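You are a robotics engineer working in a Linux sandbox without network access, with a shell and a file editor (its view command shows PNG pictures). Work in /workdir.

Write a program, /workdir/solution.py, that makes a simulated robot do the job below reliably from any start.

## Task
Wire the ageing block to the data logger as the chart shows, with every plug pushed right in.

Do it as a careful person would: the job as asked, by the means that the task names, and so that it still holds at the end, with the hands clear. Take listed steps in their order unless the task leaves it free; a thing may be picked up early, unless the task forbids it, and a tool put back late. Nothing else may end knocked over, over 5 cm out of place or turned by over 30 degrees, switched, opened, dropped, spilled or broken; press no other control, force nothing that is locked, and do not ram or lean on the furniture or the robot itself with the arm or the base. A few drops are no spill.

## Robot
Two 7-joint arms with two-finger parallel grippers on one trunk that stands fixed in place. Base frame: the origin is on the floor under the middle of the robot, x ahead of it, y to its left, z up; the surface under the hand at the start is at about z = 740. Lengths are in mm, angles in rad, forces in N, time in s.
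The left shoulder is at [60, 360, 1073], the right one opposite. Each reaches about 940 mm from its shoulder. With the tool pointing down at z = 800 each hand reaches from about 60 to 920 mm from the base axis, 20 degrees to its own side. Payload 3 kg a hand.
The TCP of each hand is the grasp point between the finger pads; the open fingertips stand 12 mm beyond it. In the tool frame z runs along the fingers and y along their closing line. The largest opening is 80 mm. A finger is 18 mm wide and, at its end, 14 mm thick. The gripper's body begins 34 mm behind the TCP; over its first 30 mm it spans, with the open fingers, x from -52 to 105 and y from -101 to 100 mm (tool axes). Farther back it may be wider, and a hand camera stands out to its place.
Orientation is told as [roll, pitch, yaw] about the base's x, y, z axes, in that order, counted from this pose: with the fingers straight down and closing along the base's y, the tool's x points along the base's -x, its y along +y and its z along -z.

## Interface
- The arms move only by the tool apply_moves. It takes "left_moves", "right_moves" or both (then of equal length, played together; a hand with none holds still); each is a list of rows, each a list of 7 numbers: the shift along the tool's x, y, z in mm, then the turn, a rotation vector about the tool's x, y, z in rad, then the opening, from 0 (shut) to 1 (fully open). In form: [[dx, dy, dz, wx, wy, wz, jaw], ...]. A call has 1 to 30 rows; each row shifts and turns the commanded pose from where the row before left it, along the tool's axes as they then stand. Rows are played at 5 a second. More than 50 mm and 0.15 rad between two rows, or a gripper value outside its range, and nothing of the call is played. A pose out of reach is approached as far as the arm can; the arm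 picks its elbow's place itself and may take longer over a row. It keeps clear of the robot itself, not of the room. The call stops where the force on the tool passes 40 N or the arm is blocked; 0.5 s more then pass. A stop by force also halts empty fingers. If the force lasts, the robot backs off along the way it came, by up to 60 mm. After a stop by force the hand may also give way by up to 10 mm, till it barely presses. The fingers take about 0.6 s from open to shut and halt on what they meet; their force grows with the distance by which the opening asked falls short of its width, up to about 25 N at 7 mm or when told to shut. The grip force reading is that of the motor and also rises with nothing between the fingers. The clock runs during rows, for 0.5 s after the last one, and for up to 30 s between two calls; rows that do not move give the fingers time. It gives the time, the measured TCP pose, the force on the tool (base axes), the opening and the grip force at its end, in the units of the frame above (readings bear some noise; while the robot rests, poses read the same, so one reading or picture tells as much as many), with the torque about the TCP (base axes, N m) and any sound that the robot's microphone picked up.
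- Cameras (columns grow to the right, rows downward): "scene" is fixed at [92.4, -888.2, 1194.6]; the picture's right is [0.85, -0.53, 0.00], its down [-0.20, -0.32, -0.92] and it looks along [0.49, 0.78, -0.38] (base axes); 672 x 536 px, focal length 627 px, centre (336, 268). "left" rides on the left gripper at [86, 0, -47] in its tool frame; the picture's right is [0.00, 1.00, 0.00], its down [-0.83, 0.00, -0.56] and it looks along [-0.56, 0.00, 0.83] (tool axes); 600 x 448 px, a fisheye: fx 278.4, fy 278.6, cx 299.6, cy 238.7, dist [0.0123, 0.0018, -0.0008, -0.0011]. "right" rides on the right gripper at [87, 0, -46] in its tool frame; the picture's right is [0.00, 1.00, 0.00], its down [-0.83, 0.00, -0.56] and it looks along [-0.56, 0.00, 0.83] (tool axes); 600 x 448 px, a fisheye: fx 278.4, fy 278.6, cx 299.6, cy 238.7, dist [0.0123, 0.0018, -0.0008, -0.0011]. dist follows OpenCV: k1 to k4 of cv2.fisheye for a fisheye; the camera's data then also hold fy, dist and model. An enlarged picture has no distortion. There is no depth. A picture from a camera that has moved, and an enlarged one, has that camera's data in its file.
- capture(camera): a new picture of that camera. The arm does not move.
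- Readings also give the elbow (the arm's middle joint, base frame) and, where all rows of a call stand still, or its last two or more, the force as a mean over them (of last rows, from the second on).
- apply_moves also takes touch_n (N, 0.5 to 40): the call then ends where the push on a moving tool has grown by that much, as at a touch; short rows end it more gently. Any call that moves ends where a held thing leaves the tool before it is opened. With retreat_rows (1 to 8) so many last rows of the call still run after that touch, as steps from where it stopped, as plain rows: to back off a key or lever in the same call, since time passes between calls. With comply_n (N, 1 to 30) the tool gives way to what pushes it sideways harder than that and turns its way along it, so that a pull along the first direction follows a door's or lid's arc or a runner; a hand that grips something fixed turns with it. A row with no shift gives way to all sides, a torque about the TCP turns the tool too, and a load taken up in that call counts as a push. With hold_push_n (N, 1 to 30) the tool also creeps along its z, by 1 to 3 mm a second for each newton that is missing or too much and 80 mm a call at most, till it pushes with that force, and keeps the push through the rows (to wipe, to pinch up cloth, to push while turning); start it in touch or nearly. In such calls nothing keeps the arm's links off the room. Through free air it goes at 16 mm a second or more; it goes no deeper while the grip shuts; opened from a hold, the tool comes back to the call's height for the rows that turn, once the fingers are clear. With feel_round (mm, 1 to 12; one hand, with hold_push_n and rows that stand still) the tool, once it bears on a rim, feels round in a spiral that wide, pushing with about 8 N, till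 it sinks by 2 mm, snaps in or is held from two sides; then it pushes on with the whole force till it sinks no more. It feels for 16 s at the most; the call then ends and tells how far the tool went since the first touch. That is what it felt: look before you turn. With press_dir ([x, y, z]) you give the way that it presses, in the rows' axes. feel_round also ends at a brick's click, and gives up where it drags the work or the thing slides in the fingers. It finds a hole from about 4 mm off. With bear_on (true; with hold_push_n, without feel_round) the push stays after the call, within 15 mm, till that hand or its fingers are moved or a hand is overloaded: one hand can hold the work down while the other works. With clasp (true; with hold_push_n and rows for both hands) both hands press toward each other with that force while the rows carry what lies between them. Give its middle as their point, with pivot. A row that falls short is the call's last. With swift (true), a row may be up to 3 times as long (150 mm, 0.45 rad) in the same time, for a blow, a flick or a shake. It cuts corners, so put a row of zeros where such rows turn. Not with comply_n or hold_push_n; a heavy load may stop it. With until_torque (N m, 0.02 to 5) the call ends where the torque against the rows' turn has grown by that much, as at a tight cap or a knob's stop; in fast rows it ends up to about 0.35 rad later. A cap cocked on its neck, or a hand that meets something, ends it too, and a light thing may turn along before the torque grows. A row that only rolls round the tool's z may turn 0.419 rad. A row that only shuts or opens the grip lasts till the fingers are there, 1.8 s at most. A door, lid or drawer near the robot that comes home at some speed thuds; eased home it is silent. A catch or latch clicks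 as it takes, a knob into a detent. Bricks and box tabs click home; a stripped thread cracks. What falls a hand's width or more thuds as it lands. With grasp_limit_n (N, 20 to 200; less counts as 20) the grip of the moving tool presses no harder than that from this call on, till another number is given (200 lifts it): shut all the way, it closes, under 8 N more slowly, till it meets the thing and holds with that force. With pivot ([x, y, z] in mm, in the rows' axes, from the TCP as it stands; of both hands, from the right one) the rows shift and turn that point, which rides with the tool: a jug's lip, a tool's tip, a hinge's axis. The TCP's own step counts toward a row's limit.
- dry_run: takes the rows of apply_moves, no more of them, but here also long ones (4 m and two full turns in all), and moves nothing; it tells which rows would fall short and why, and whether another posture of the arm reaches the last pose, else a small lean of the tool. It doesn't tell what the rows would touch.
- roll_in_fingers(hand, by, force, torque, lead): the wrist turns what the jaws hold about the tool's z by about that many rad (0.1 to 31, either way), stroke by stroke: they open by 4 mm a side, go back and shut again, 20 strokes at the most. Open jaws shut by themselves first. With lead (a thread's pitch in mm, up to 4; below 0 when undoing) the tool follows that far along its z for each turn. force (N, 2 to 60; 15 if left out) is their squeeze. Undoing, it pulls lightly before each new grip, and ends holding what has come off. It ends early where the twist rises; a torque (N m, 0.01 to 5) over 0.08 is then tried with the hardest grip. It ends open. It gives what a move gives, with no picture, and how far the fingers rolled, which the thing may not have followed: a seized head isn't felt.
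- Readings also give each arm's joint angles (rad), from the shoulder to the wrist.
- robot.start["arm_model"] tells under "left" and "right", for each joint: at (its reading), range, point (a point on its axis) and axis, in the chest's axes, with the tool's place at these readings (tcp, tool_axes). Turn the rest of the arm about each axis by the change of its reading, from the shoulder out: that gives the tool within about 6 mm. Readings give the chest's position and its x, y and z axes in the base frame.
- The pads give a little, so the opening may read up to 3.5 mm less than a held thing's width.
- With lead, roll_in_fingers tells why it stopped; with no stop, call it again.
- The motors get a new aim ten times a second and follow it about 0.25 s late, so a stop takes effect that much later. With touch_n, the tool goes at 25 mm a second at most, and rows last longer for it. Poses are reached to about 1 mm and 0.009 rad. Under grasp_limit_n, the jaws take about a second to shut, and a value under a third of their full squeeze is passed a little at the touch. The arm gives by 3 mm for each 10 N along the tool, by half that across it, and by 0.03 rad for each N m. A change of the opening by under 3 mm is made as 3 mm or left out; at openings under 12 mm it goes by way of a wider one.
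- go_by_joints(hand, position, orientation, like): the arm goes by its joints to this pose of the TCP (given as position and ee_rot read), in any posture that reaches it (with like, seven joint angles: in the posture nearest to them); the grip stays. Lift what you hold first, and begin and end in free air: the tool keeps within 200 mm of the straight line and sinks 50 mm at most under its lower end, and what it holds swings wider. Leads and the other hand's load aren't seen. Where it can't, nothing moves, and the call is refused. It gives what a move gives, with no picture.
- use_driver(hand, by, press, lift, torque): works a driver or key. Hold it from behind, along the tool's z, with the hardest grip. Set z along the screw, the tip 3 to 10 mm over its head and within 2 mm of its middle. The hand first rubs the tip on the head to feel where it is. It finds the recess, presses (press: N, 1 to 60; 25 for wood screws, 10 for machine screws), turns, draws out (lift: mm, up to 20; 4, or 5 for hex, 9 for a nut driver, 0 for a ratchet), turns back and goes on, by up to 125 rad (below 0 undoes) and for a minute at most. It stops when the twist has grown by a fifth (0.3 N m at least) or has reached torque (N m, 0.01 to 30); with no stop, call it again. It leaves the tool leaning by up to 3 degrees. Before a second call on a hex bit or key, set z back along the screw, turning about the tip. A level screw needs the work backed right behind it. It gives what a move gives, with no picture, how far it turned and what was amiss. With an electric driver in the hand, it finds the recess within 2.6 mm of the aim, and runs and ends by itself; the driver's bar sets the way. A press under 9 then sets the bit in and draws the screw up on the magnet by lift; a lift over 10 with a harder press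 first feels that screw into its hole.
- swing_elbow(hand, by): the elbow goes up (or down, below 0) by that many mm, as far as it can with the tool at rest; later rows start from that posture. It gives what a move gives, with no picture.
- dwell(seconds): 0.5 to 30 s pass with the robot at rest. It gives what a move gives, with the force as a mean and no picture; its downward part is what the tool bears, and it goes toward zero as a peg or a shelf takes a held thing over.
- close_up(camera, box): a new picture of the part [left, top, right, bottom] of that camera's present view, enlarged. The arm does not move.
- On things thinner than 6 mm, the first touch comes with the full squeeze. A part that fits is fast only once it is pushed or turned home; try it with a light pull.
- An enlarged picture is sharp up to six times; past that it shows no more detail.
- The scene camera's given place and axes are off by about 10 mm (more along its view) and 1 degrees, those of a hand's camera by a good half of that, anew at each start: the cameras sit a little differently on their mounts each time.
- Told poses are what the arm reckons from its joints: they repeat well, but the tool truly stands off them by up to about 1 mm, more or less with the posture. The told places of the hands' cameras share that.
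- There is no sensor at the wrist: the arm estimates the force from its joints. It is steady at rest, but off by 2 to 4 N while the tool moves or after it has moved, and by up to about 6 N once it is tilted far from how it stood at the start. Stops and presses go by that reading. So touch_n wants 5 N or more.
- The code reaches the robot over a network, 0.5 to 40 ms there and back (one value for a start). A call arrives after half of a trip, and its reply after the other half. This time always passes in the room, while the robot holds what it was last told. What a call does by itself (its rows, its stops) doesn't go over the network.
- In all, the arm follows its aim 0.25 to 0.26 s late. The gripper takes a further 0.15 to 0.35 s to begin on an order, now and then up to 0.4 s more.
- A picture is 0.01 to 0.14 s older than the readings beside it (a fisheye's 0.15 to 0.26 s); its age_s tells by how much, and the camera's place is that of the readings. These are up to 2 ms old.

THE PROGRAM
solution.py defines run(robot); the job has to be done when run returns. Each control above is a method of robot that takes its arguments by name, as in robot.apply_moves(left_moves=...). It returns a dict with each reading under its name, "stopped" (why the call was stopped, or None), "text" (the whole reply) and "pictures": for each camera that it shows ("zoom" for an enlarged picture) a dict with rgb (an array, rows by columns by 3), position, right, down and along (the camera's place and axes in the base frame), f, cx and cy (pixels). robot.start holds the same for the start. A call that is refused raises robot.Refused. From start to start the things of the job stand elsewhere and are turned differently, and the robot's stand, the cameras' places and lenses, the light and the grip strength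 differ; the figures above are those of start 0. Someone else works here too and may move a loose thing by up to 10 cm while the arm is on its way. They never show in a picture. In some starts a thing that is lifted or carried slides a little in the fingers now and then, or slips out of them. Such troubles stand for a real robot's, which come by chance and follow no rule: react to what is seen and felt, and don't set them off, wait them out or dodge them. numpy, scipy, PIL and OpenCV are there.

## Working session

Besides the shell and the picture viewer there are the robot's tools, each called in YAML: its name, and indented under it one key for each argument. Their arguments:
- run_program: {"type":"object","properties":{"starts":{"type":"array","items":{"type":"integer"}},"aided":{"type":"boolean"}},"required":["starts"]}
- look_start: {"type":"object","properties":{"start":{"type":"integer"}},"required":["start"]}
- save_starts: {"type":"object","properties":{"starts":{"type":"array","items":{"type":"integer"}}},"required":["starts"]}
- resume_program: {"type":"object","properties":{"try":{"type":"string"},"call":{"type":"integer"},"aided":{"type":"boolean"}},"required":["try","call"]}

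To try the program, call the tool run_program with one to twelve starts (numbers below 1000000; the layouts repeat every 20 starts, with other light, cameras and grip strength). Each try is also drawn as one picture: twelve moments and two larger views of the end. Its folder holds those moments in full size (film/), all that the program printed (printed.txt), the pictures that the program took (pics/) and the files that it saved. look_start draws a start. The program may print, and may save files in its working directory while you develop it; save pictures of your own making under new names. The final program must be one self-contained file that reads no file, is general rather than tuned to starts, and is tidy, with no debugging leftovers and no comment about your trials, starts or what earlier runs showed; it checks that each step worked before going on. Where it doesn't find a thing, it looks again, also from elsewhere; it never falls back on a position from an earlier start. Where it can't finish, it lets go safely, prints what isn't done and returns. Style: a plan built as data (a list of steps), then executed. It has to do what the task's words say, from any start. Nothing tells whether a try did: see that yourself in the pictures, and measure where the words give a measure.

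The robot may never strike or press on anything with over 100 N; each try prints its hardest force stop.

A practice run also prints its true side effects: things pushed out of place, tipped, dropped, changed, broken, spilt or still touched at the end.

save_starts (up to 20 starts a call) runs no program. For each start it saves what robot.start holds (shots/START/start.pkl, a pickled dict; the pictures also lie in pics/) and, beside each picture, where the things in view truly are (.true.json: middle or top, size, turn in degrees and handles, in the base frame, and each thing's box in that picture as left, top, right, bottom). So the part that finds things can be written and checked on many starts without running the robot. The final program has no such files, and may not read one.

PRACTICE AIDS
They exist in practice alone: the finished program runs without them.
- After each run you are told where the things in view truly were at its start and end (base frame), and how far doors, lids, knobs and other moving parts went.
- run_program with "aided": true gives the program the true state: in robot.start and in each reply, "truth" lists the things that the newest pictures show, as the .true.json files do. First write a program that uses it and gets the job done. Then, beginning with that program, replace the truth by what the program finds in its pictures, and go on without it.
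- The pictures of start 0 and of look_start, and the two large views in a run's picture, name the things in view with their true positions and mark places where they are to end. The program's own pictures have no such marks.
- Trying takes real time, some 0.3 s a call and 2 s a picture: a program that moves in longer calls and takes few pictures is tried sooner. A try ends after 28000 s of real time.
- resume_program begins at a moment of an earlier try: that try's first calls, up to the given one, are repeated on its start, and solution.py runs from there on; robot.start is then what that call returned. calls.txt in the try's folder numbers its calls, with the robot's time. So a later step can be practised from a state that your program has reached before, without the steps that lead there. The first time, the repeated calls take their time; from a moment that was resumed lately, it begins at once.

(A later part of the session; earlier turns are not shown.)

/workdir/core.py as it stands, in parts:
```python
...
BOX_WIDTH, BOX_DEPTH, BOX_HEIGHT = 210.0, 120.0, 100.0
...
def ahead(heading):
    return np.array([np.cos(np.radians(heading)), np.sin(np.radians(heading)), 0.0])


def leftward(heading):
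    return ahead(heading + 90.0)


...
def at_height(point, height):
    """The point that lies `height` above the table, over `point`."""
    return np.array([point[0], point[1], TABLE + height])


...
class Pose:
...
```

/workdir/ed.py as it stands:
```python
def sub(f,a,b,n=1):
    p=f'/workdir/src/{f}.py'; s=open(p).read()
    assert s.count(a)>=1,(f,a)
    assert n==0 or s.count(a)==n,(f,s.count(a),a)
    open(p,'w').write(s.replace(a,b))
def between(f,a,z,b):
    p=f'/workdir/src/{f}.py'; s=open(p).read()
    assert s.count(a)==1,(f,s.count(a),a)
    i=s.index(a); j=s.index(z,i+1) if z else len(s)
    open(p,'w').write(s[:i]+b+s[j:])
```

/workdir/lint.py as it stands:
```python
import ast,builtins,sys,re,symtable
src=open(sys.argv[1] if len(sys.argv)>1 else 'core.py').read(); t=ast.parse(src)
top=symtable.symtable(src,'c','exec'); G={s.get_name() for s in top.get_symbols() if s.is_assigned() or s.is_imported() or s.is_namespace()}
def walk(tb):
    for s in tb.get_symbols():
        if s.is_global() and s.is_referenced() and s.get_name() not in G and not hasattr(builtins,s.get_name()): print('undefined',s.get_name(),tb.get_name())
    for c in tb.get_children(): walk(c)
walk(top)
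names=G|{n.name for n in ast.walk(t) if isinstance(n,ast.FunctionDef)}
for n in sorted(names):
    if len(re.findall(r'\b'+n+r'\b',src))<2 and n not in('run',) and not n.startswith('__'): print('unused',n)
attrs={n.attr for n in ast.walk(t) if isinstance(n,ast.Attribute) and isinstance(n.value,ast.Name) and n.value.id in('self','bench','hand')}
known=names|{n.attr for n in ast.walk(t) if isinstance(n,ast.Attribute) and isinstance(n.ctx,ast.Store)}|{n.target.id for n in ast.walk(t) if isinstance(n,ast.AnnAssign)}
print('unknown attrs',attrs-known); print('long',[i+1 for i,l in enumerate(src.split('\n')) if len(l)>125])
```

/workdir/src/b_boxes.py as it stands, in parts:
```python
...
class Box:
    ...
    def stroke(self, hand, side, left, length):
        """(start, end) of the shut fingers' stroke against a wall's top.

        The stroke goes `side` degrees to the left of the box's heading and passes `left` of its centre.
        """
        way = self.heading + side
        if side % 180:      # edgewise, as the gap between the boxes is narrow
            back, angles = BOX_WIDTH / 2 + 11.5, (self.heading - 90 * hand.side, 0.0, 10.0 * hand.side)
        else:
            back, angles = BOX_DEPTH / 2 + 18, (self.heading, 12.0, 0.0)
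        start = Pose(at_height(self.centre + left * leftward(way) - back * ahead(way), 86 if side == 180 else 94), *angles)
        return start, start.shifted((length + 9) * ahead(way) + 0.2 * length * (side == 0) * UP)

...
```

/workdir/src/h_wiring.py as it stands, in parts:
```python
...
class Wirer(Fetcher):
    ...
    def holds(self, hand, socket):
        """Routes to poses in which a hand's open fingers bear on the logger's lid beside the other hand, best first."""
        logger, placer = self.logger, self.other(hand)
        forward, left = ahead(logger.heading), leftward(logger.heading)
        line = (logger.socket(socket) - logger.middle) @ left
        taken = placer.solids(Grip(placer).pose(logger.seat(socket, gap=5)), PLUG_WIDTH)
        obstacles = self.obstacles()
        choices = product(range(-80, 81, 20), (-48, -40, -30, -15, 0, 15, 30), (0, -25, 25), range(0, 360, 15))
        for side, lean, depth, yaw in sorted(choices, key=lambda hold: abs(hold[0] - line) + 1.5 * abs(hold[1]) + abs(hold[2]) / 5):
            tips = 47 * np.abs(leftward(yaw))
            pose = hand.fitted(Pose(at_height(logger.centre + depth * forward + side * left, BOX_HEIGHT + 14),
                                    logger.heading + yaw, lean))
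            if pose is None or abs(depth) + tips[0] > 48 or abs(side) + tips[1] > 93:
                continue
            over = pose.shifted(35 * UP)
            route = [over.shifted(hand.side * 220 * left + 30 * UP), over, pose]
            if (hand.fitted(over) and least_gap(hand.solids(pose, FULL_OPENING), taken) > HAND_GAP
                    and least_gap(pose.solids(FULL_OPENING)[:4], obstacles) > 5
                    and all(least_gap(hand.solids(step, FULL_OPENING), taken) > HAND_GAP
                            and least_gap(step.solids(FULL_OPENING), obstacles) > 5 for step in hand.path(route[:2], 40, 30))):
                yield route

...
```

```bash
cd /workdir && cat src/g_fetch.py
```

```text
# ---------------------------------------------------------------- getting hold of a plug

GRIP_HEIGHT = 16.2      # of the TCP over the face that a plug lies on
GRIP_OPENING, PINCH_OPENING, PASS_OPENING = 29.0, 16.0, 44.0
HOVER = 85.0
PULL_HEIGHT = 26.0      # pinching fingers pass over loose plugs
CARRY_HEIGHT = 125.0    # a held plug passes over the logger
CORD_SPAN = 400.0       # how far a plug may be taken from the other one's socket
MEETING_HEIGHT = 200.0
MEETING_REACH = 480.0   # the hands need this much room before the trunk to meet


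@dataclass
class Grip:
    """A way to hold a plug from above.  The default one, on a flat plug, is the one for plugging in."""
    hand: Hand
    about: float = 0.0      # the hand's yaw from the plug's heading
    lean: float = 20.0
    forward: float = -7.0   # the TCP from the middle of the plug's body

    def pose(self, plug, roll=0.0):
        up = -tool_axes(plug.heading, 0.0, roll)[:, 2]
        position = plug.centre + self.forward * ahead(plug.heading) + (GRIP_HEIGHT - plug.half[2]) * up
        return Pose(position, plug.heading + self.about, self.lean, -roll if self.about else roll)

    def on(self, plug):
        """The hand's pose; None if it is out of reach."""
        return self.hand.fitted(self.pose(plug))


def nose_grips(hand):
    """Grips on the broad faces of a plug's front, which leave its sides free for the other hand."""
    return [Grip(hand, 0.0, -20.0, 16.0), Grip(hand, 180.0, 20.0, 16.0)]


def carrying_grips(hand):
    return [Grip(hand, 0.0, 0.0, 0.0), Grip(hand), Grip(hand, 180.0, 0.0, 0.0), Grip(hand, 180.0, 20.0, 7.0)]


def holds_plug(hand, on_side=False):
    """Whether the shut fingers stand as far apart as a plug is broad."""
    return abs(hand.width + 0.7 - (PLUG_HEIGHT if on_side else PLUG_WIDTH)) < 1.4


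def trailed(plug, length, start, end):
    """Where a plug comes to lie when its cord, held `length` from it, is drawn from `start` to `end`."""
    def following(point, leader, slack):
        way = at_height(point, 0) - at_height(leader, 0)
        return point - way * max(0.0, 1.0 - slack / (np.linalg.norm(way) + 1e-9))

    back = PLUG_LENGTH / 2 + RELIEF_LENGTH
    centre, tail = plug.centre, plug.point(-back)
    for point in np.linspace(start, end, 12):
        tail = following(tail, point, length - back)
        centre = following(centre, tail, back)
    return Plug(plug.colour, centre, bearing(centre - tail)).lying()


class Fetcher(Bench):
    """The skills that get a plug off the table into a hand."""

    def __init__(self, robot):
        super().__init__(robot)
        self.held = None        # (grip, the plug as it was picked up) while a hand holds one
        self.snags = []         # places on the table where a grip has failed
        self.felt = None        # a plug that the fingers found to lie otherwise than it looked
        self.goes = 0           # how often the present plug has been gone for

    def fetch(self, colour, socket, placers):
        """Get a plug of this colour into the first of the grips `placers` that can take it to the socket."""
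        seat = self.seat(socket, gap=-8)
        for _ in range(6):
            table, plugs = self.find_plugs(colour)
            if not plugs:
                self.reel_in(colour)
                continue
            plugs = sorted(map(self.as_felt, plugs), key=lambda plug: np.linalg.norm(plug.centre - seat.centre))
            allowed, self.goes = 16 + 25 * self.goes, self.goes + 1
            plugs_free = [plug for plug in plugs if not self.snagged(plug.centre)]
            for placer, plug in product(placers, plugs_free):
                for grip in nose_grips(self.other(placer.hand)) if plug.on_side else [placer]:
                    if (self.in_the_way(table, grip, plug) < allowed and self.can_take(grip, plug, 4.0)
                            and self.can_bring(grip, plug, self.meeting(plug) if plug.on_side else seat)):
                        self.pick(grip, plug)
                        if plug.on_side:
                            self.hand_over(placer)
                        return
            if not self.relay(table, plugs_free, placers[0]):
                self.draw_out(plugs, placers[0])
        raise Trouble(f"no {colour} plug could be brought within reach")

    def as_felt(self, plug):
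        known = self.felt and np.linalg.norm((plug.centre - self.felt.centre)[:2]) < 12
        return plug.lying(self.felt.on_side) if known else plug

    @staticmethod
    def in_the_way(table, grip, plug):
        """The area of cords where the fingers come down beside a plug; infinite if anything bulkier lies there."""
        pose, free = grip.pose(plug), table.empty | table.taken_by(plug)
        anything, bulky = (
            table.outside(layer, pose.position + 9 * pose.axes[:, 2], plug.heading, 26, GRIP_OPENING + 31)
            for layer in (free, ~reshaped(~free, -8)))
        return anything if bulky < 12 else np.inf

    def snagged(self, point):
        return any(np.linalg.norm((point - snag)[:2]) < 8 for snag in self.snags)

    def can_take(self, grip, plug, margin):
        """Whether a hand reaches a plug on the table and has room there."""
        pose = grip.on(plug)
        return bool(pose and grip.hand.fitted(pose.at(CARRY_HEIGHT))
                    and self.clearance([pose, pose.shifted(40 * UP)], GRIP_OPENING) > margin)

    def can_bring(self, grip, plug, place):
        start, end = grip.on(plug), grip.on(place)
        return bool(end) and self.manages(grip.hand, start.shifted(HOVER * UP), start, *self.haul(start, end), end)

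    def tethered(self, colour, point, slack=0.0):
        """Whether a point is too far from the socket that holds the lead's other plug."""
        return any(np.linalg.norm(point - self.seat(socket).centre) > CORD_SPAN - slack
                   for socket, held in self.plugged.items() if held == colour)

    def pick(self, grip, plug):
        """Look at the plug once more from just above it, then take it."""
        hand = grip.hand
        view = self.look_from(hand, grip.on(plug).shifted(HOVER * UP), opening=GRIP_OPENING)
        seen, contrast = fit_plug(view, likeness(view.rgb / hand.shade, plug.colour), plug, (3, 3, 0, 5, 0))
        pose = grip.on(seen)
        self.snags.append(plug.centre)
        if contrast < 0.15 or pose is None:
            raise Trouble(f"the {plug.colour} plug is no longer where it was seen")
        hand.move(pose.shifted(25 * UP), stride=15)
        hand.feel(pose, stride=5, touch_n=7, settle=1)
        if hand.tool[0][2] > pose.position[2] + 3.5:
            raise Trouble(f"the fingers met something above the {plug.colour} plug")
        hand.set_opening(0)
        if not holds_plug(hand, plug.on_side):
            width = hand.width
            if holds_plug(hand, not plug.on_side) and not self.felt:
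                self.felt = seen.lying(not plug.on_side)
                self.snags.pop()
            hand.set_opening(max(GRIP_OPENING, width + 4))
            raise Trouble(f"the fingers shut to {width:.0f} mm, not as on the {plug.colour} plug that was seen")
        self.snags.pop()
        self.held, self.felt = (grip, seen), None
        self.lying[plug.colour] = [other for other in self.lying[plug.colour]
                                   if np.linalg.norm(other.centre - plug.centre) > 15]

    def haul(self, start, end):
        """The stations that take a held plug from one pose to over another, round the front of the boxes."""
        start, end = start.at(CARRY_HEIGHT), end.at(CARRY_HEIGHT)
        lane = min(box.middle[0] for box in self.boxes) - 130
        back, over = (pose.shifted([min(0.0, lane - pose.position[0]), 0, 0]) for pose in (start, end))
        for route in ([start, end], [start, back, end]):
            poses = [pose for here, there in zip(route, route[1:]) for pose in here.steps_to(there, 20)]
            if self.clearance([pose.shifted(25 * (ahead(pose.yaw) - UP)) for pose in poses], PLUG_WIDTH) > 5:
                return route
        return [start, back, over, end]

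    def carry(self, place):
        """Bring the held plug to over a place."""
        grip, plug = self.held
        if grip.on(place) is None:
            raise Trouble(f"the {grip.hand.name} hand does not reach where the {plug.colour} plug is to go")
        grip.hand.move(*self.haul(grip.hand.pose, grip.on(place)), stride=25, settle=2)
        if grip.hand.width < PLUG_HEIGHT - 3:
            raise Trouble(f"the {plug.colour} plug has left the fingers")

    @staticmethod
    def lay_down(hand, pose):
        """Let go on the table, and open wide on the way up so that no cord stays caught between the fingers."""
        hand.feel(pose.shifted(25 * UP), stride=15)
        hand.feel(pose, stride=5, touch_n=7)
        hand.set_opening(max(hand.width + 9, 26))
        hand.move(hand.pose.shifted(50 * UP), stride=20)
        hand.move(hand.pose.shifted(30 * UP), opening=FULL_OPENING, settle=3)

    def put_down(self, spot):
        grip, plug = self.held
        spot = spot.lying(plug.on_side)
        self.lying[spot.colour].insert(0, spot)
        self.carry(spot)
        self.held = None
        self.lay_down(grip.hand, grip.on(spot).shifted(UP))

    def relay(self, table, plugs, taker):
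        """Move a plug, held any way round, to a bare spot where `taker` works; tells whether that could be done."""
        grips = [grip for pair in zip(*map(carrying_grips, (taker.hand, self.other(taker.hand)))) for grip in pair]
        holds = [(grip, plug) for grip, plug in product(grips, plugs)
                 if self.can_take(grip, plug, 4.0) and self.in_the_way(table, grip, plug) < np.inf]
        table = holds and self.map_round(self.forecourt)
        if not table:
            return False
        spots = [Plug(plugs[0].colour, self.forecourt + [forward, left, 0], heading).lying()
                 for forward, left, heading in product(range(-90, 91, 18), range(-340, 341, 20), (-30, 0, 30))]
        spots.sort(key=lambda spot: 4 * table.outside(table.bare, spot.centre, spot.heading, 64, 68)
                   + table.outside(table.bare, spot.centre, spot.heading, 110, 100)
                   + 4 * abs(spot.heading) + np.linalg.norm(spot.centre - plugs[0].centre))
        spots = list(islice((spot for spot in spots if not self.tethered(spot.colour, spot.centre)
                             and self.can_take(taker, spot, 20.0)), 150))
        for grip, plug in holds:
            turners = nose_grips(self.other(taker.hand)) if plug.on_side else [taker]
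            for spot in islice((spot for spot in spots if self.can_take(grip, spot, 10.0)
                                and any(self.can_take(turner, spot, 10.0) for turner in turners)), 3):
                if self.can_bring(grip, plug, spot) and (grip.hand is taker.hand or self.can_bring(taker, spot, spot)):
                    self.pick(grip, plug)
                    self.put_down(spot)
                    return True
        return False

    # ------------------------------------------------------------ from hand to hand

    def meeting(self, plug):
        """The place in the air where both hands take hold of a plug."""
        x, y, _ = self.forecourt
        return replace(plug, centre=at_height((max(x, MEETING_REACH), y), MEETING_HEIGHT), heading=0.0)

    def at_meeting(self, grip, plug):
        """A hand's pose there.  Each is rolled to its own side, so that the two stand at right angles."""
        return replace(grip.pose(self.meeting(plug), -45.0 * grip.hand.side), yaw=-grip.about * grip.hand.side)

    @staticmethod
    def aside(hand, pose):
        """A station between a hand's home and its pose at the meeting place."""
        return replace(pose.shifted([0, 260 * hand.side, 80]), roll=pose.roll / 2)

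    def join(self, taker):
        """Bring the held plug to the meeting place, where the other hand takes hold of it too."""
        giver, plug = self.held
        self.carry(replace(plug, centre=self.forecourt, heading=0.0))
        giver.hand.move(giver.on(self.meeting(plug)), self.at_meeting(giver, plug), stride=25)
        pose = self.at_meeting(taker, replace(plug, on_side=not plug.on_side))
        taker.hand.move(self.aside(taker.hand, pose), pose.backed(80), pose.backed(35), opening=PASS_OPENING)
        stopped = taker.hand.feel(pose, stride=5, touch_n=9, settle=1)
        if not stopped:
            taker.hand.set_opening(0)
        if stopped or not PLUG_HEIGHT - 2 < taker.hand.width < PLUG_WIDTH + 2:
            self.part(taker.hand)
            raise Trouble(f"the {taker.hand.name} hand did not get hold of the {plug.colour} plug in the other one")

    def part(self, leaver):
        """One hand lets go at the meeting place and leaves; the other one rights itself."""
        leaver.set_opening(PASS_OPENING)
        pose = leaver.pose
        leaver.move(pose.backed(80), stride=20)
        leaver.move(self.aside(leaver, pose), leaver.home)
        leaver.unwind()
        keeper = self.other(leaver)
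        keeper.move(replace(keeper.pose, roll=0.0))

    def hand_over(self, taker):
        """A plug that lay on its side is flat in the hand that takes it from the side."""
        giver, plug = self.held
        self.join(taker)
        self.held = taker, Plug(plug.colour, self.forecourt, 0.0).lying()
        self.part(giver.hand)
        self.check_hold()

    def level(self):
        """The other hand squares the plug by its broad faces while the fingers take a new hold."""
        hand = self.held[0].hand
        self.join(nose_grips(self.other(hand))[0])
        hand.set_opening(GRIP_OPENING)
        hand.set_opening(0)
        self.part(self.other(hand))
        self.check_hold()

    def check_hold(self):
        grip, plug = self.held
        if not holds_plug(grip.hand):
            raise Trouble(f"the {plug.colour} plug does not lie square in the {grip.hand.name} hand")

    # ------------------------------------------------------------ by the cord

    def pinches(self, table, course):
        """(cost, hand, pose, length of cord up to the plug, its heading there) for places to pinch a cord."""
        free = table.bare | table.under(course)
        for index in range(3, len(course), 2):
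            (point, heading), length = course[index], 32 + 6 * index
            for hand in self.hands.values() if not self.snagged(point) else ():
                for skew, about, lean in product((0, -25, 25, -45, 45), (0, 180), (0, 20)):
                    pose = hand.fitted(Pose(at_height(point, 13.5 + lean / 10), heading + skew + about, lean))
                    if pose and self.clearance([pose, pose.shifted(40 * UP)], PINCH_OPENING) > 5:
                        litter = table.outside(free, point, pose.yaw, 24, PINCH_OPENING + 30)
                        yield abs(skew) + 2 * litter, hand, pose, length, heading
                        break

    def awkwardness(self, table, free, spot, taker):
        """How badly a plug would lie at a spot."""
        room = min(30.0, self.clearance([taker.pose(spot)], GRIP_OPENING))
        reach = 0 if taker.on(spot) else 40 if Grip(self.other(taker.hand)).on(spot) else 100
        return (5 * (30 - room) + reach + table.outside(free, spot.centre, spot.heading, 60, 70) / 6
                + table.outside(table.top, spot.centre - [50, 0, 0], 0, 100, 100) / 15)

    def can_pull_to(self, hand, end):
        fitted = hand.fitted(end)
        return fitted and abs(fitted.yaw - end.yaw) < 1 and end.position[0] > 260 and self.clearance([end], 0) > 4

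    def pulls(self, table, plug, taker):
        """(cost, hand, stations, spot): for the best few pinches, the straight pulls that do most good."""
        course = table.cord(plug)[:50]
        free = table.bare | table.taken_by(plug) | table.under(course[:40])
        pinches = [(cost + 0.3 * length, hand, pose, length, heading)
                   for cost, hand, pose, length, heading in self.pinches(table, course)]
        for cost, hand, pinch, length, heading in sorted(pinches, key=lambda pinch: pinch[0])[:6]:
            rated = []
            for turn in range(-150, 181, 30):
                for distance in range(40, 281, 30):
                    end = pinch.at(PULL_HEIGHT).shifted(-distance * ahead(heading + turn))
                    if not self.can_pull_to(hand, end) or self.tethered(plug.colour, end.position, length - 40):
                        break
                    spot = trailed(plug, length, pinch.position, end.position)
                    if np.linalg.norm(spot.centre - plug.centre) > 25:
                        rated.append((cost + 0.4 * (distance + abs(turn)) + self.awkwardness(table, free, spot, taker),
                                      hand, [pinch, pinch.at(PULL_HEIGHT), end], spot))
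            yield from sorted(rated, key=lambda pull: pull[0])[:2]

    def rakes(self, table, plug, taker):
        """(cost, hand, stations, spot): strokes of the shut fingers that draw a plug along by its side or its pins."""
        free = table.bare | table.taken_by(plug)
        passable = ~reshaped(~(free | table.hidden), -8)
        starts = [(plug.point(-8) + (22 + abs(skew) / 5) * ahead(plug.heading + side + skew), side + skew, abs(skew))
                  for side, skew in product((90, -90), range(-30, 31, 10))]
        starts += [(plug.point(44) + left * leftward(plug.heading), 0, 20) for left in (-6, 0, 6)]
        for hand, (point, turn, cost), distance in product(self.hands.values(), starts, (70, 100)):
            way = ahead(plug.heading + turn)
            start = hand.fitted(Pose(at_height(point, 20), plug.heading + turn, 20))
            if start and not self.snagged(start.position) and self.clearance([start, start.shifted(40 * UP)], 0) > 2:
                end, spot = start.shifted(-distance * way), replace(plug, centre=plug.centre - (distance - 7) * way)
                if self.can_pull_to(hand, end) and not self.tethered(plug.colour, spot.centre):
                    litter = (table.outside(free | table.hidden, start.position + 4 * way, start.yaw, 22, 32)
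                              + table.outside(passable, (plug.centre + spot.centre) / 2, start.yaw, distance, 20))
                    yield (120 + cost + litter / 2 + 0.4 * distance + self.awkwardness(table, free, spot, taker),
                           hand, [start, end], spot)

    def draw_out(self, plugs, taker):
        """Bring a plug that the hands cannot get at toward the open."""
        table = self.map_round(plugs[0].centre - [70, 0, 0])
        ways = [(*way, skill) for plug in plugs if table
                for planner, skill in ((self.pulls, self.pull), (self.rakes, self.rake))
                for way in planner(table, plug, taker)]
        for _, hand, stations, spot, skill in sorted(ways, key=lambda way: way[0]):
            if skill(hand, *stations):
                self.lying[spot.colour] = [spot]
                return
        self.snags.clear()
        raise Trouble(f"the {plugs[0].colour} lead lies where the hands get at neither plug nor cord")

    def reel_in(self, colour):
        """Follow a lead from its socket to where it goes out of sight, and draw that part before the boxes."""
        seats = [self.seat(socket, colour) for socket, held in self.plugged.items() if held == colour]
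        table = seats and self.map_round(seats[0].centre - [140, 0, 0])
        course = table.cord(seats[0]) if table else []
        pulls = []
        for cost, hand, pinch, length, _ in self.pinches(table, course) if course else ():
            for forward, left in product(range(-20, 61, 20), range(-400, 401, 25)):
                end = replace(pinch, position=at_height(self.forecourt + [forward, left, 0], 60))
                x, y, _ = end.position - pinch.position
                gain, span = max(x, -x / 2) + 0.3 * abs(y), np.linalg.norm(end.position - seats[0].centre)
                if length > 6 * len(course) - 90 and gain > 50 and span < length - 25:
                    pulls.append((cost / 4 - gain, hand, pinch, end))
        for _, hand, pinch, end in sorted(pulls, key=lambda pull: pull[0])[:60]:
            if self.can_pull_to(hand, end.at(17)) and self.pull(hand, pinch, pinch.at(60).shifted([20, 0, 0]), end):
                return
        raise Trouble(f"no loose {colour} plug was found")

    def reach_down(self, hand, opening, start, *stations):
        """Bring the fingers down to the table for a stroke; tells whether the arm can make that stroke."""
        if not self.manages(hand, start.shifted(HOVER * UP), start, *stations):
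            return False
        self.snags.append(start.position)
        self.travel(hand, start.shifted(HOVER * UP), opening=opening)
        hand.move(start.shifted(20 * UP), stride=12)
        hand.feel(start, stride=5, touch_n=7)
        return True

    def pull(self, hand, pinch, *stations):
        """Pinch a cord and take it through some stations; tells whether the arm could do that."""
        if not self.reach_down(hand, PINCH_OPENING, pinch, *stations):
            return False
        hand.set_opening(0)
        if hand.width > 1.0:
            hand.feel(*stations, stride=15, touch_n=9)
        self.lay_down(hand, hand.pose.at(17))
        return True

    def rake(self, hand, start, end):
        if not self.reach_down(hand, 0, start, end):
            return False
        if hand.tool[0][2] < start.position[2] + 3:
            hand.feel(end, stride=15, touch_n=9)
        hand.move(hand.pose.shifted(10 * ahead(start.yaw) + 5 * UP), hand.pose.shifted(HOVER * UP), stride=20)
        return True
```

```bash
cd /workdir && cat t35.py && cat sm2 && cat rec.py
```

```text
from t34 import *
from multiprocessing import Pool
def sim(i,order,seed=0):
    b=bench(i); out=[]; rn=np.random.default_rng(seed*20+i)
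    def nudge(cost):
        best=min(b.strokes(cost),key=lambda s:s[0],default=None)
        if best is None or best[0]>cost(b.logger)-1: out.append('-'); return False
        _,hand,side,left,length=best; g=rn.uniform(.7,1.15) if seed else 1; e=rn.normal()*12*bool(seed)
        for _ in range(min(length,32)//4): b.logger=b.logger.pushed(side,left+e,4*g)
        out.append({0:'F',180:'H',90:'R',-90:'G'}[side]+'l'*(hand.name=='left')+f'{left}/{min(length,32)}'); return True
    b.nudge=nudge; worst=0
    for s in order:
        try: b.make_room(s)
        except Trouble as t: out.append('!'+s)
        c=8-b.elbow_room(b.logger,[s])[0]; worst=max(worst,c)
        if len(out) and out[-1][-1]!=')' and not out[-1][0]=='!': out[-1]+=f'({s}:{b.strayed(b.logger):.0f},{c:.0f})'
        b.plugged[s]='red'
        if seed and s in '12345' and rn.random()<.35:
            l=b.logger.pushed(0,(3-int(s))*40,rn.uniform(0,10))
            if least_gap(l.solids(),b.chart.solids())>0: b.logger=l
    try: b.restore_logger()
    except Trouble: out.append('!rest')
    return ' '.join(out)+f' => {b.strayed(b.logger):.0f}',b.strayed(b.logger),worst
def job(a): return sim(a[0],['C42AD53EB1','C4D5B12A3E','C4D52A3EB1'][a[1]%3],a[1])
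if __name__=='__main__':
    J=list(product(range(20),range(9)))
    with Pool(2) as P: O=P.map(job,J)
    for j,(o,s,w) in zip(J,O):
        if '!' in o or o.count('/')>6 or w>4.5 or s>42: print(*j,o)
    print(len(O),np.mean([o[0].count('/') for o in O]),'fails',sum('!' in o[0] for o in O))
#!/bin/bash
# compact: per step, the actions and troubles
for d in /workdir/runs/$1*; do python - $d <<'P'
import sys,re,os
d=sys.argv[1]; out=''; k=0
ab=dict(pick='p',pull='u',put_down='d',nudge='n',level='L',hand_over='H',reel_in='R',offer='o',retake='X',recover='r',rake='k')
msgs={}
for l in open(d+'/log.txt'):
    if l.startswith('== checkpoint'): k=int(l.split()[2])
    elif l.startswith("== ("):
        w=re.findall(r"'(\w+)'",l)[:-0 or None]
        if k: out+=f' {k}:'+(w[1][:3]+w[2] if w[0]=='connect' else w[0][:4])+'='
    elif l.startswith('  > '): out+=ab.get(l.split()[1],'')
    elif 'passed its limit' in l: out+='F'
    elif l.startswith('!! FAILED'): out+='#'
    elif l.startswith('!! ') and 'chart:' not in l and 'plugged' not in l and not l.startswith('!! done'):
        m=re.sub(r'\d+|red|yellow|green|blue|black','',l.split(': ',1)[-1].strip())[:90]; out+='!%s'%chr(97+msgs.setdefault(m,len(msgs))).upper().replace('','')+'.'
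    elif l.startswith('!! plugged'): out+=' | '+' '.join(l.split()[2:7])
print(os.path.basename(d)[4:],out); 
for m,i in msgs.items(): print('     ',chr(65+i),m)
P
done
"""dev: robot proxy that logs and records"""
import pickle,numpy as np,os,time,builtins,sys,traceback
LOG=open('log.txt','a',buffering=1)
def L(*a): print(*a,file=LOG)
class Rec:
    def __init__(s,robot):
        s._r=robot; s.start=robot.start; s.Refused=robot.Refused; s.n=0; s.npic=0; s.truth=[]
        s.f=open('rec.pkl','wb'); pickle.dump(('start',{},dict(robot.start)),s.f)
    def __getattr__(s,name):
        fn=getattr(s._r,name)
        def call(**k):
            o=fn(**k); s.n+=1
            pickle.dump((name,k,o),s.f); s.f.flush()
            who=[f.name for f in traceback.extract_stack()[:-1] if f.filename.endswith('core.py') and f.name not in('move','feel','fly','look','run','look_from','travel')][-2:]
            if name=='apply_moves':
                h='left' if 'left_moves' in k else 'right'
                L(f'#{s.n}','/'.join(who),h[0],len(k[h+'_moves']),o[h+'_position'],np.degrees(o[h+'_ee_rot']).round().astype(int).tolist(),'F',o[h+'_force'],'w',o[h+'_gripper_width'],o['stopped'] or '',[l for l in o['text'].split('\n') if 'sound' in l or 'heard' in l or 'felt' in l or 'short' in l] or '')
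            elif name=='dry_run': L(f'#{s.n}','dry',o['text'][:150])
            elif name=='go_by_joints': L(f'#{s.n}','/'.join(who),name,o[k['hand']+'_position'],o[k['hand']+'_joint angles'])
            else: L(f'#{s.n}','/'.join(who),name,k.get('camera',''))
            s.truth=o.get('truth',s.truth)
            return o
        return call
def checkpoint(b,r,tag):
    for h in b.hands.values(): h.robot=None
    b.refusal=None
    rep={n:h.reply for n,h in b.hands.items()}
    pickle.dump((r.n,b),open(f'state_{tag}.pkl','wb'))
    for h in b.hands.values(): h.robot=r
    b.refusal=r.Refused
    L(f'== checkpoint {tag} call {r.n}')
def restore(r,tr,tag):
    r.n,b=pickle.load(open(f'/workdir/runs/{tr}/state_{tag}.pkl','rb'))
    for h in b.hands.values(): h.robot=r
    b.refusal=r.Refused
    return b
```

```bash
cd /workdir && cat src/c_chart.py src/d_leads.py
```

```text
# ---------------------------------------------------------------- the chart

CHART_WIDTH, CHART_HEIGHT, CHART_RISE, CHART_TILT = 420.0, 300.0, 251.0, 20.0
CHART_ROWS = -54.0 + 43.4 * np.arange(5)    # down from the board's middle
SWATCH_SIDE, GLYPH_SIDE = 107.0, 155.0      # to either side of it


@dataclass
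class Chart:
    middle: np.ndarray
    heading: float

    @property
    def axes(self):
        return body_axes(self.heading, -CHART_TILT)

    def patch(self, view, left, down, width, height):
        _, across, up = self.axes.T
        return view.sample(grid(self.middle + left * across - down * up, -across, -up, width, height, 2.0))

    def solids(self):
        """The board and its foot."""
        board = np.array([3.0, CHART_WIDTH / 2, CHART_HEIGHT / 2])
        return [Solid(self.middle, self.axes, board),
                Solid.spanning(at_height(self.middle, 0), body_axes(self.heading), (-88, -125, 0), (74, 125, 10))]


def find_chart(view, near):
    """The chart that stands within some 15 cm of `near`; None if the picture doesn't show it."""
    points = grid(np.zeros(2), np.array([1, 0]), np.array([0, 1]), CHART_WIDTH, CHART_HEIGHT, 1.0)
    side = np.abs(points[..., 0])
    off_row = np.abs(points[..., 1, None] - CHART_ROWS).min(axis=-1)
    ink = np.select([points[..., 1] < -111, (np.abs(side - SWATCH_SIDE) < 15) & (off_row < 9),
                     (np.abs(side - 70) < 24) & (off_row < 3), (np.abs(side - GLYPH_SIDE) < 12) & (off_row < 15),
                     (side < 38) & (off_row < 8)], [80, 100, 100, 60, 55], 0)
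    point, heading = at_height(near, CHART_RISE), 0.0
    for depths, turns, margins, scale in ((range(-150, 151, 15), range(-24, 25, 8), (200, 30), 0.2),
                                          (range(-16, 17, 4), range(-6, 7, 2), (20, 20), 0.5)):
        planes = [(point + [depth, 0, 0], heading + turn, -body_axes(heading + turn, -CHART_TILT)[:, 2])
                  for depth, turn in product(depths, turns)]
        score, point, heading = sweep(view, shrunk(-ink, scale), scale, planes, margins)
        if point is None:
            return None
    return Chart(point, heading) if score > 0.5 else None


def glyph(image):
    """The character in the middle of a grey picture, brought to a standard size."""
    ink = np.abs(image - np.median(image))
    count, parts, boxes, _ = cv2.connectedComponentsWithStats(np.uint8(ink > 0.45 * np.percentile(ink, 99)))
    if count < 2:
        return np.zeros(32 * 32)
    left, top, width, height, _ = boxes[1 + boxes[1:, 4].argmax()]
    gain = 26.0 / height
    shift = [[gain, 0, 15.5 - gain * (left + (width - 1) / 2)], [0, gain, 15.5 - gain * (top + (height - 1) / 2)]]
    shape = cv2.GaussianBlur(cv2.warpAffine(ink, np.array(shift), (32, 32)), (0, 0), 1.0).ravel()
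    return (shape - shape.mean()) / (shape.std() * 32)


def pair_off(likeness, names, least):
    """One name for each row of `likeness`; None unless each is that row's own clear best."""
    best = likeness.argmax(axis=1)
    if len(set(best)) < len(names) or likeness.max(axis=1).min() < least:
        return None
    return [names[index] for index in best]


def read_chart(chart, view, boxes):
    """{colour: (cell, channel)}; the characters are read by comparing them with the boxes' labels."""
    swatches = [np.median(chart.patch(view, SWATCH_SIDE, down, 20, 10), axis=(0, 1))
                / np.median(chart.patch(view, SWATCH_SIDE, down + 21, 20, 10), axis=(0, 1)) for down in CHART_ROWS]
    seen, known = (np.array(shades) / np.linalg.norm(shades, axis=1, keepdims=True)
                   for shades in (swatches, list(COLOURS.values())))
    columns = [pair_off(seen @ known.T, list(COLOURS), 0.95)]
    for box, left in zip(boxes, (GLYPH_SIDE, -GLYPH_SIDE)):
        seen = np.array([glyph(grey(chart.patch(view, left, down, 56, 43))) for down in CHART_ROWS])
        known = np.array([glyph(box.label_pattern(label)) for label in box.sockets])
        columns.append(pair_off(seen @ known.T, box.sockets, 0.7))
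    if None in columns:
        return None
    return {colour: (cell, channel) for colour, cell, channel in zip(*columns)}


# ---------------------------------------------------------------- plugs and cords

PLUG_HALF = np.array([PLUG_LENGTH, PLUG_WIDTH, PLUG_HEIGHT]) / 2
PLUG_ROUNDING = 1.2

# Points along a cuboid's twelve edges, as (edge direction, the two faces that meet, share of the way).
EDGE_WAYS, EDGE_SIDES, EDGE_SHARES = map(np.array, zip(*[
    (np.eye(3)[axis], np.insert(sides, axis, 0.0), share)
    for axis, count in enumerate((8, 8, 3)) for sides in product((-1.0, 1.0), repeat=2)
    for share in (np.arange(count) + 0.5) / count * 2 - 1]))


@dataclass
class Plug:
    """`centre` is the middle of the body; the pins point along `heading`."""
    colour: str
    centre: np.ndarray
    heading: float
    pitch: float = 0.0
    on_side: bool = False

    @property
    def axes(self):
        return body_axes(self.heading, self.pitch)

    @property
    def half(self):
        return PLUG_HALF[[0, 2, 1]] if self.on_side else PLUG_HALF

    def lying(self, on_side=False):
        """The plug at the same place on the table, flat or on its side."""
        plug = replace(self, on_side=on_side)
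        return replace(plug, centre=at_height(self.centre, plug.half[2]))

    def point(self, forward):
        return self.centre + forward * self.axes[:, 0]

    def solid(self):
        front, back = PLUG_LENGTH / 2 + PIN_LENGTH, PLUG_LENGTH / 2 + RELIEF_LENGTH
        return Solid.spanning(self.centre, self.axes, (-back, *-self.half[1:]), (front, *self.half[1:]))


def likeness(shades, colour):
    """From 0 to 1: how much each pixel, given as a share of the table's, looks like a lead's colour."""
    level = grey(shades)
    tint = shades - level[..., None]
    if colour == "black":
        strength = np.linalg.norm(tint, axis=-1) / (level + 0.1)
        return np.clip(-np.log(level + 1e-3) / np.log(4.0), 0, 1.6) * np.clip(1.3 - 3.0 * strength, 0, 1)
    wanted = np.array(COLOURS[colour], np.float32) - np.mean(COLOURS[colour], dtype=np.float32)
    along = tint @ wanted / (wanted @ wanted)
    astray = np.linalg.norm(tint - along[..., None] * wanted, axis=-1) / np.linalg.norm(wanted)
    return np.clip(1.25 * (along - 1.5 * np.maximum(astray - 0.2 * along, 0)), 0, 1)


def outline_contrast(view, image, centres, axes, half, step):
    """For many places of a plug's body: how much `image` falls off across its outline."""
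    inner = half - PLUG_ROUNDING
    points = (EDGE_SIDES + EDGE_SHARES[:, None] * EDGE_WAYS) * inner
    rays = points - np.einsum("nji,nj->ni", axes, view.position - centres)[:, None]
    outward = np.cross(EDGE_WAYS, rays)
    breadth = np.linalg.norm(outward, axis=-1, keepdims=True) + 1e-9
    outward *= np.sign((outward * EDGE_SIDES).sum(axis=-1, keepdims=True)) / breadth
    on_outline = (rays * EDGE_SIDES + EDGE_WAYS).prod(axis=-1) < 0
    weights = on_outline * breadth[..., 0] * (EDGE_WAYS @ (inner / [8, 8, 3]))
    inside, outside = (
        view.sample(centres[:, None] + (points + (PLUG_ROUNDING + off) * outward) @ axes.transpose(0, 2, 1), image)
        for off in (-step, step))
    return ((inside - outside) * weights).sum(axis=1) / weights.sum(axis=1)


def fit_plug(view, image, guess, spread, stiffness=0.01):
    """(plug, contrast): the place near `guess` whose outline fits a likeness image best.

    `spread` tells how far off the guess may be: forward, left, up, in heading and in pitch.
    """
    spread, random = np.array(spread, float), np.random.default_rng(0)
    tries = random.uniform(-1.5, 1.5, (1500, 5))
    for step in (2.5, 2.0, 1.5, 1.0, 0.8, 0.7, 0.7):
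        changes = tries * spread
        centres = guess.centre + changes[:, :3] @ guess.axes.T
        angles = changes[:, 3:] + [guess.heading, guess.pitch]
        contrast = outline_contrast(view, image, centres, body_axes(*angles.T), guess.half, step)
        order = np.argsort(stiffness * (tries[:, spread > 0] ** 2).sum(axis=1) - contrast)
        best = tries[order[:25]]
        tries = np.r_[best, np.tile(best, (15, 1)) + 0.6 * (random.permutation(best, axis=0)[random.integers(25, size=375)]
                                                            - best[random.integers(25, size=375)])]
    first = order[0]
    plug = replace(guess, centre=centres[first], heading=wrap(angles[first, 0]), pitch=angles[first, 1])
    return plug, float(contrast[first])


def fit_lying(view, image, guess, spread, stiffness=0.01):
    """The same for a plug on the table, which may lie flat or on its side."""
    flat, upright = (fit_plug(view, image, guess.lying(on_side), spread, stiffness) for on_side in (False, True))
    return flat if flat[1] > 0.9 * upright[1] else upright


def looks_solid(view, image, plug):
    """Whether a fitted plug has a clear outline, a plain top and an end, unlike a bundle of cords."""
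    forward, left, up = plug.axes.T
    top = view.sample(grid(plug.centre + plug.half[2] * up, forward, left, *(2 * plug.half[:2] - [5, 4]), 1), image)
    beyond = view.sample(grid(plug.point(36), forward, left, 10, 16, 1), image).max(axis=0).min()
    outline = outline_contrast(view, image, plug.centre[None], plug.axes[None], plug.half, 2.2)[0]
    if plug.colour != "black":      # no shadow passes for it, so a part of it may be covered
        return outline > 0.25 and np.percentile(top, 35) > 0.5
    return outline > 0.24 and np.percentile(top, 10) > top.mean() - 0.3 > beyond


def reshaped(mask, *steps):
    """A mask after closing (size above 0) or opening (below 0) it with squares, step by step."""
    mask = np.pad(np.uint8(mask), 50)
    for size in steps:
        mask = cv2.morphologyEx(mask, cv2.MORPH_CLOSE if size > 0 else cv2.MORPH_OPEN, np.ones([abs(size)] * 2))
    return mask[50:-50, 50:-50] > 0


def flat_grid(middle, width, scale):
    return grid(middle, np.array([1, 0, 0]), np.array([0, 1, 0]), width, width, scale)


def table_shade(view):
    """The colour of the table top in a picture that looks down on it."""
    points = flat_grid(at_height(view.position + [100, 0, 0], 0), 400, 0.2)
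    colours = view.sample(points)[view.shows(points)]
    low, high = np.percentile(grey(colours), (55, 85))
    return np.median(colours[(grey(colours) >= low) & (grey(colours) <= high)], axis=0)


class TableMap:
    """The table as one picture shows it, laid out flat at a pixel to the mm."""

    def __init__(self, view, shade, solids, reach):
        self.view = view
        self.points = flat_grid(at_height(view.position, 3.0), 2 * reach, 1)
        self.shades = view.rgb.astype(np.float32) / shade
        self.flat = view.sample(self.points, self.shades)
        shown = view.shows(self.points)
        self.hidden = hidden = shown & (view.sample(self.points, view.covered(solids)) > 0)
        level = grey(self.flat)
        lit = cv2.blur(cv2.morphologyEx(level, cv2.MORPH_CLOSE, np.ones((45, 45))), (15, 15))
        self.tinted = np.linalg.norm(cv2.blur(self.flat - level[..., None], (3, 3)), axis=-1) > 0.12
        plain = shown & ~self.tinted & (level > 0.42) & (level < 1.5) & (level > 0.6 * lit)
        self.top = reshaped(plain | hidden, 11, -41, 91) & shown & ~hidden
        self.bare = self.top & plain
        self.empty = self.bare | shown & ~hidden & ~self.top    # bare, or beyond the edge

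    def at(self, layer, points):
        """A layer's values under some points; zero off the map."""
        pixels = np.round(np.asarray(points)[..., 1::-1] - self.points[0, 0, 1::-1]).astype(int)
        inside = ((pixels >= 0) & (pixels < len(layer))).all(axis=-1)
        return layer[tuple(np.moveaxis(np.clip(pixels, 0, len(layer) - 1), -1, 0))] * inside

    def plugs(self, colour):
        """The plugs of one colour that lie in view."""
        image, flat = likeness(self.shades, colour), likeness(self.flat, colour)
        blobs = (cv2.blur(flat, (13, 13)) - cv2.blur(flat, (41, 41))) * reshaped((flat > 0.45) & self.top, 5, -9)
        found = []
        for _ in range(10):
            _, strength, _, (column, row) = cv2.minMaxLoc(blobs)
            if strength < 0.12:
                break
            guess = Plug(colour, at_height(self.points[row, column], PLUG_HEIGHT / 2), 0.0)
            plug, _ = fit_lying(self.view, image, guess, (8, 8, 0, 62, 0), stiffness=0.0)
            plug = max(plug, replace(plug, heading=wrap(plug.heading + 180)), key=lambda way: self.tail(image, way))
            if (all(np.linalg.norm(plug.centre - other.centre) > 12 for other in found) and self.tail(image, plug) > 0.5
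                    and looks_solid(self.view, image, plug) and self.stands_alone(flat, plug)):
                found.append(plug)
            blobs[self.behind([Solid(plug.centre, plug.axes, plug.half + [3, 2, 0])])] = 0
            cv2.circle(blobs, (column, row), 9, 0, -1)
        return found

    def stands_alone(self, flat, plug):
        """Whether table surrounds a plug, and not more of its colour, as in a tangle or a dark gap."""
        body, near, far = (self.behind([Solid(plug.centre, plug.axes, plug.half + [margin, margin, 0])])
                           for margin in (0, 2, 9))
        ring = far & ~near & ~self.hidden
        return (ring.sum() > 0.5 * (far & ~near).sum() and self.top[ring].mean() > 0.7
                and flat[ring].mean() < flat[body].mean() - 0.3)

    def shadows(self, points):
        """Where points above the table appear on the map."""
        eye = self.view.position
        return eye + (points - eye) * (self.points[0, 0, 2] - eye[2]) / (points - eye)[..., 2:]

    def behind(self, solids):
        """The part of the map that some cuboids hide."""
        mask = np.zeros(self.top.shape, np.uint8)
        for solid in solids:
            pixels = np.round(self.shadows(solid.corners(1.5)) - self.points[0, 0])[:, :2]
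            cv2.fillConvexPoly(mask, cv2.convexHull(np.int32(pixels)), 1)
        return mask > 0

    def taken_by(self, plug):
        """The part of the map that a plug hides or shades."""
        body = plug.solid()
        return self.behind([body]) | self.behind([replace(body, half=body.half + [9, 9, 0])]) & ~self.tinted

    def outside(self, layer, middle, heading, length, width):
        """The area, in square mm, of a rectangle that a layer does not cover."""
        points = grid(middle, ahead(heading), leftward(heading), length, width, 0.5)
        return 4 * int((self.at(layer, points) == 0).sum())

    def tail(self, image, plug):
        """How clearly the dark sleeve and then the cord leave the plug's back."""
        forward, left, _ = plug.axes.T
        sleeve = self.view.sample(grid(plug.point(-21.5), forward, left, 3, 3, 1), grey(self.shades)).mean()
        cord = self.view.sample(grid(plug.point(-32), forward, left, 12, 9, 1), image).max(axis=0).mean()
        return (cord + np.clip(1.3 - 1.5 * sleeve, 0, 1)) / 2

    def cord(self, plug):
        """(point, heading toward the plug) every 6 mm along its cord, as far as it can be followed."""
        image = cv2.blur(likeness(self.flat, plug.colour) * self.top, (3, 3))
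        point, heading, course, lost = self.shadows(plug.point(-26)), plug.heading, [], 0
        turns, steps = np.arange(-40, 41, 4), np.arange(3, 19, 3)[:, None]
        while len(course) < 75 and lost < 4:
            ways = np.array([ahead(heading + turn) for turn in turns])
            evidence = self.at(image, point - steps * ways[:, None]) @ np.linspace(1.5, 0.5, 6) / 6
            best = np.argmax(evidence - 0.002 * np.abs(turns))
            point, heading = point - 6 * ways[best], heading + turns[best]
            lost = lost + 1 if evidence[best] < 0.2 else 0
            course.append((at_height(point, 2.0), heading))
        return course[:len(course) - lost]

    def under(self, course):
        """The part of the map that a cord hides."""
        return self.behind([Solid(point, body_axes(heading), np.array([5, 2.5, 2])) for point, heading in course])
```

```bash
cd /workdir && cp -r src src_old7 && python - <<'E'
from ed import *
sub('src/b_boxes.py','''            back, angles = BOX_WIDTH / 2 + 11.5, (self.heading - 90 * hand.side, 0.0, 10.0 * hand.side)
        else:
            back, angles = BOX_DEPTH / 2 + 18, (self.heading, 12.0, 0.0)
        start = Pose(at_height(self.centre + left * leftward(way) - back * ahead(way), 86 if side == 180 else 94), *angles)
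''','''            back, height, angles = BOX_WIDTH / 2 + 11.5, 94, (self.heading - 90 * hand.side, 0.0, 10.0 * hand.side)
        else:
            back, height, angles = BOX_DEPTH / 2 + 18, 86 if side else 77, (self.heading, 12.0 if side else 30.0, 0.0)
        start = Pose(at_height(self.centre + left * leftward(way) - back * ahead(way), height), *angles)
''')
sub('src/b_boxes.py',"against a wall's top.","against a wall.")
sub('src/h_wiring.py','''        choices = product(range(-80, 81, 20), (-48, -40, -30, -15, 0, 15, 30), (0, -25, 25), range(0, 360, 15))
        for side, lean, depth, yaw in sorted(choices, key=lambda hold: abs(hold[0] - line) + 1.5 * abs(hold[1]) + abs(hold[2]) / 5):
''','''        choices = sorted(product(range(-80, 81, 20), (-48, -40, -30, -15, 0, 15, 30), (0, -25, 25), range(0, 360, 15)),
                         key=lambda hold: abs(hold[0] - line) + 1.5 * abs(hold[1]) + abs(hold[2]) / 5)
        for side, lean, depth, yaw in choices:
''')
E
python -c "import dv"; python lint.py; awk 'length>120{print FILENAME": "FNR": "length}' src/*.py | wc -l; nproc; time python t35.py
```

```text
unknown attrs set()
long [1637, 1681, 1692]
10
2
9 2 F0/28(D:27,-5) G0/32(1:51,1) R-15/28 - => 42
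15 8 G-45/32 F-60/32(D:35,-0) R45/24 G45/8 R45/8 G45/16 G15/32 G-45/20(E:76,-0) R-30/32 R-15/32 => 36
17 8 G-45/32 F40/32 F-20/12(D:40,-4) Gl-45/32 G-45/16(1:75,-5) H40/32 R-45/32 => 37
180 2.1166666666666667 fails 0Traceback (most recent call last):
  File "<stdin>", line 2, in <module>
  File "/workdir/ed.py", line 2, in sub
    p=f'/workdir/src/{f}.py'; s=open(p).read()
                                ~~~~^^^
FileNotFoundError: [Errno 2] No such file or directory: '/workdir/src/src/b_boxes.py.py'

real	1m10.712s
user	2m14.777s
sys	0m0.088s
```

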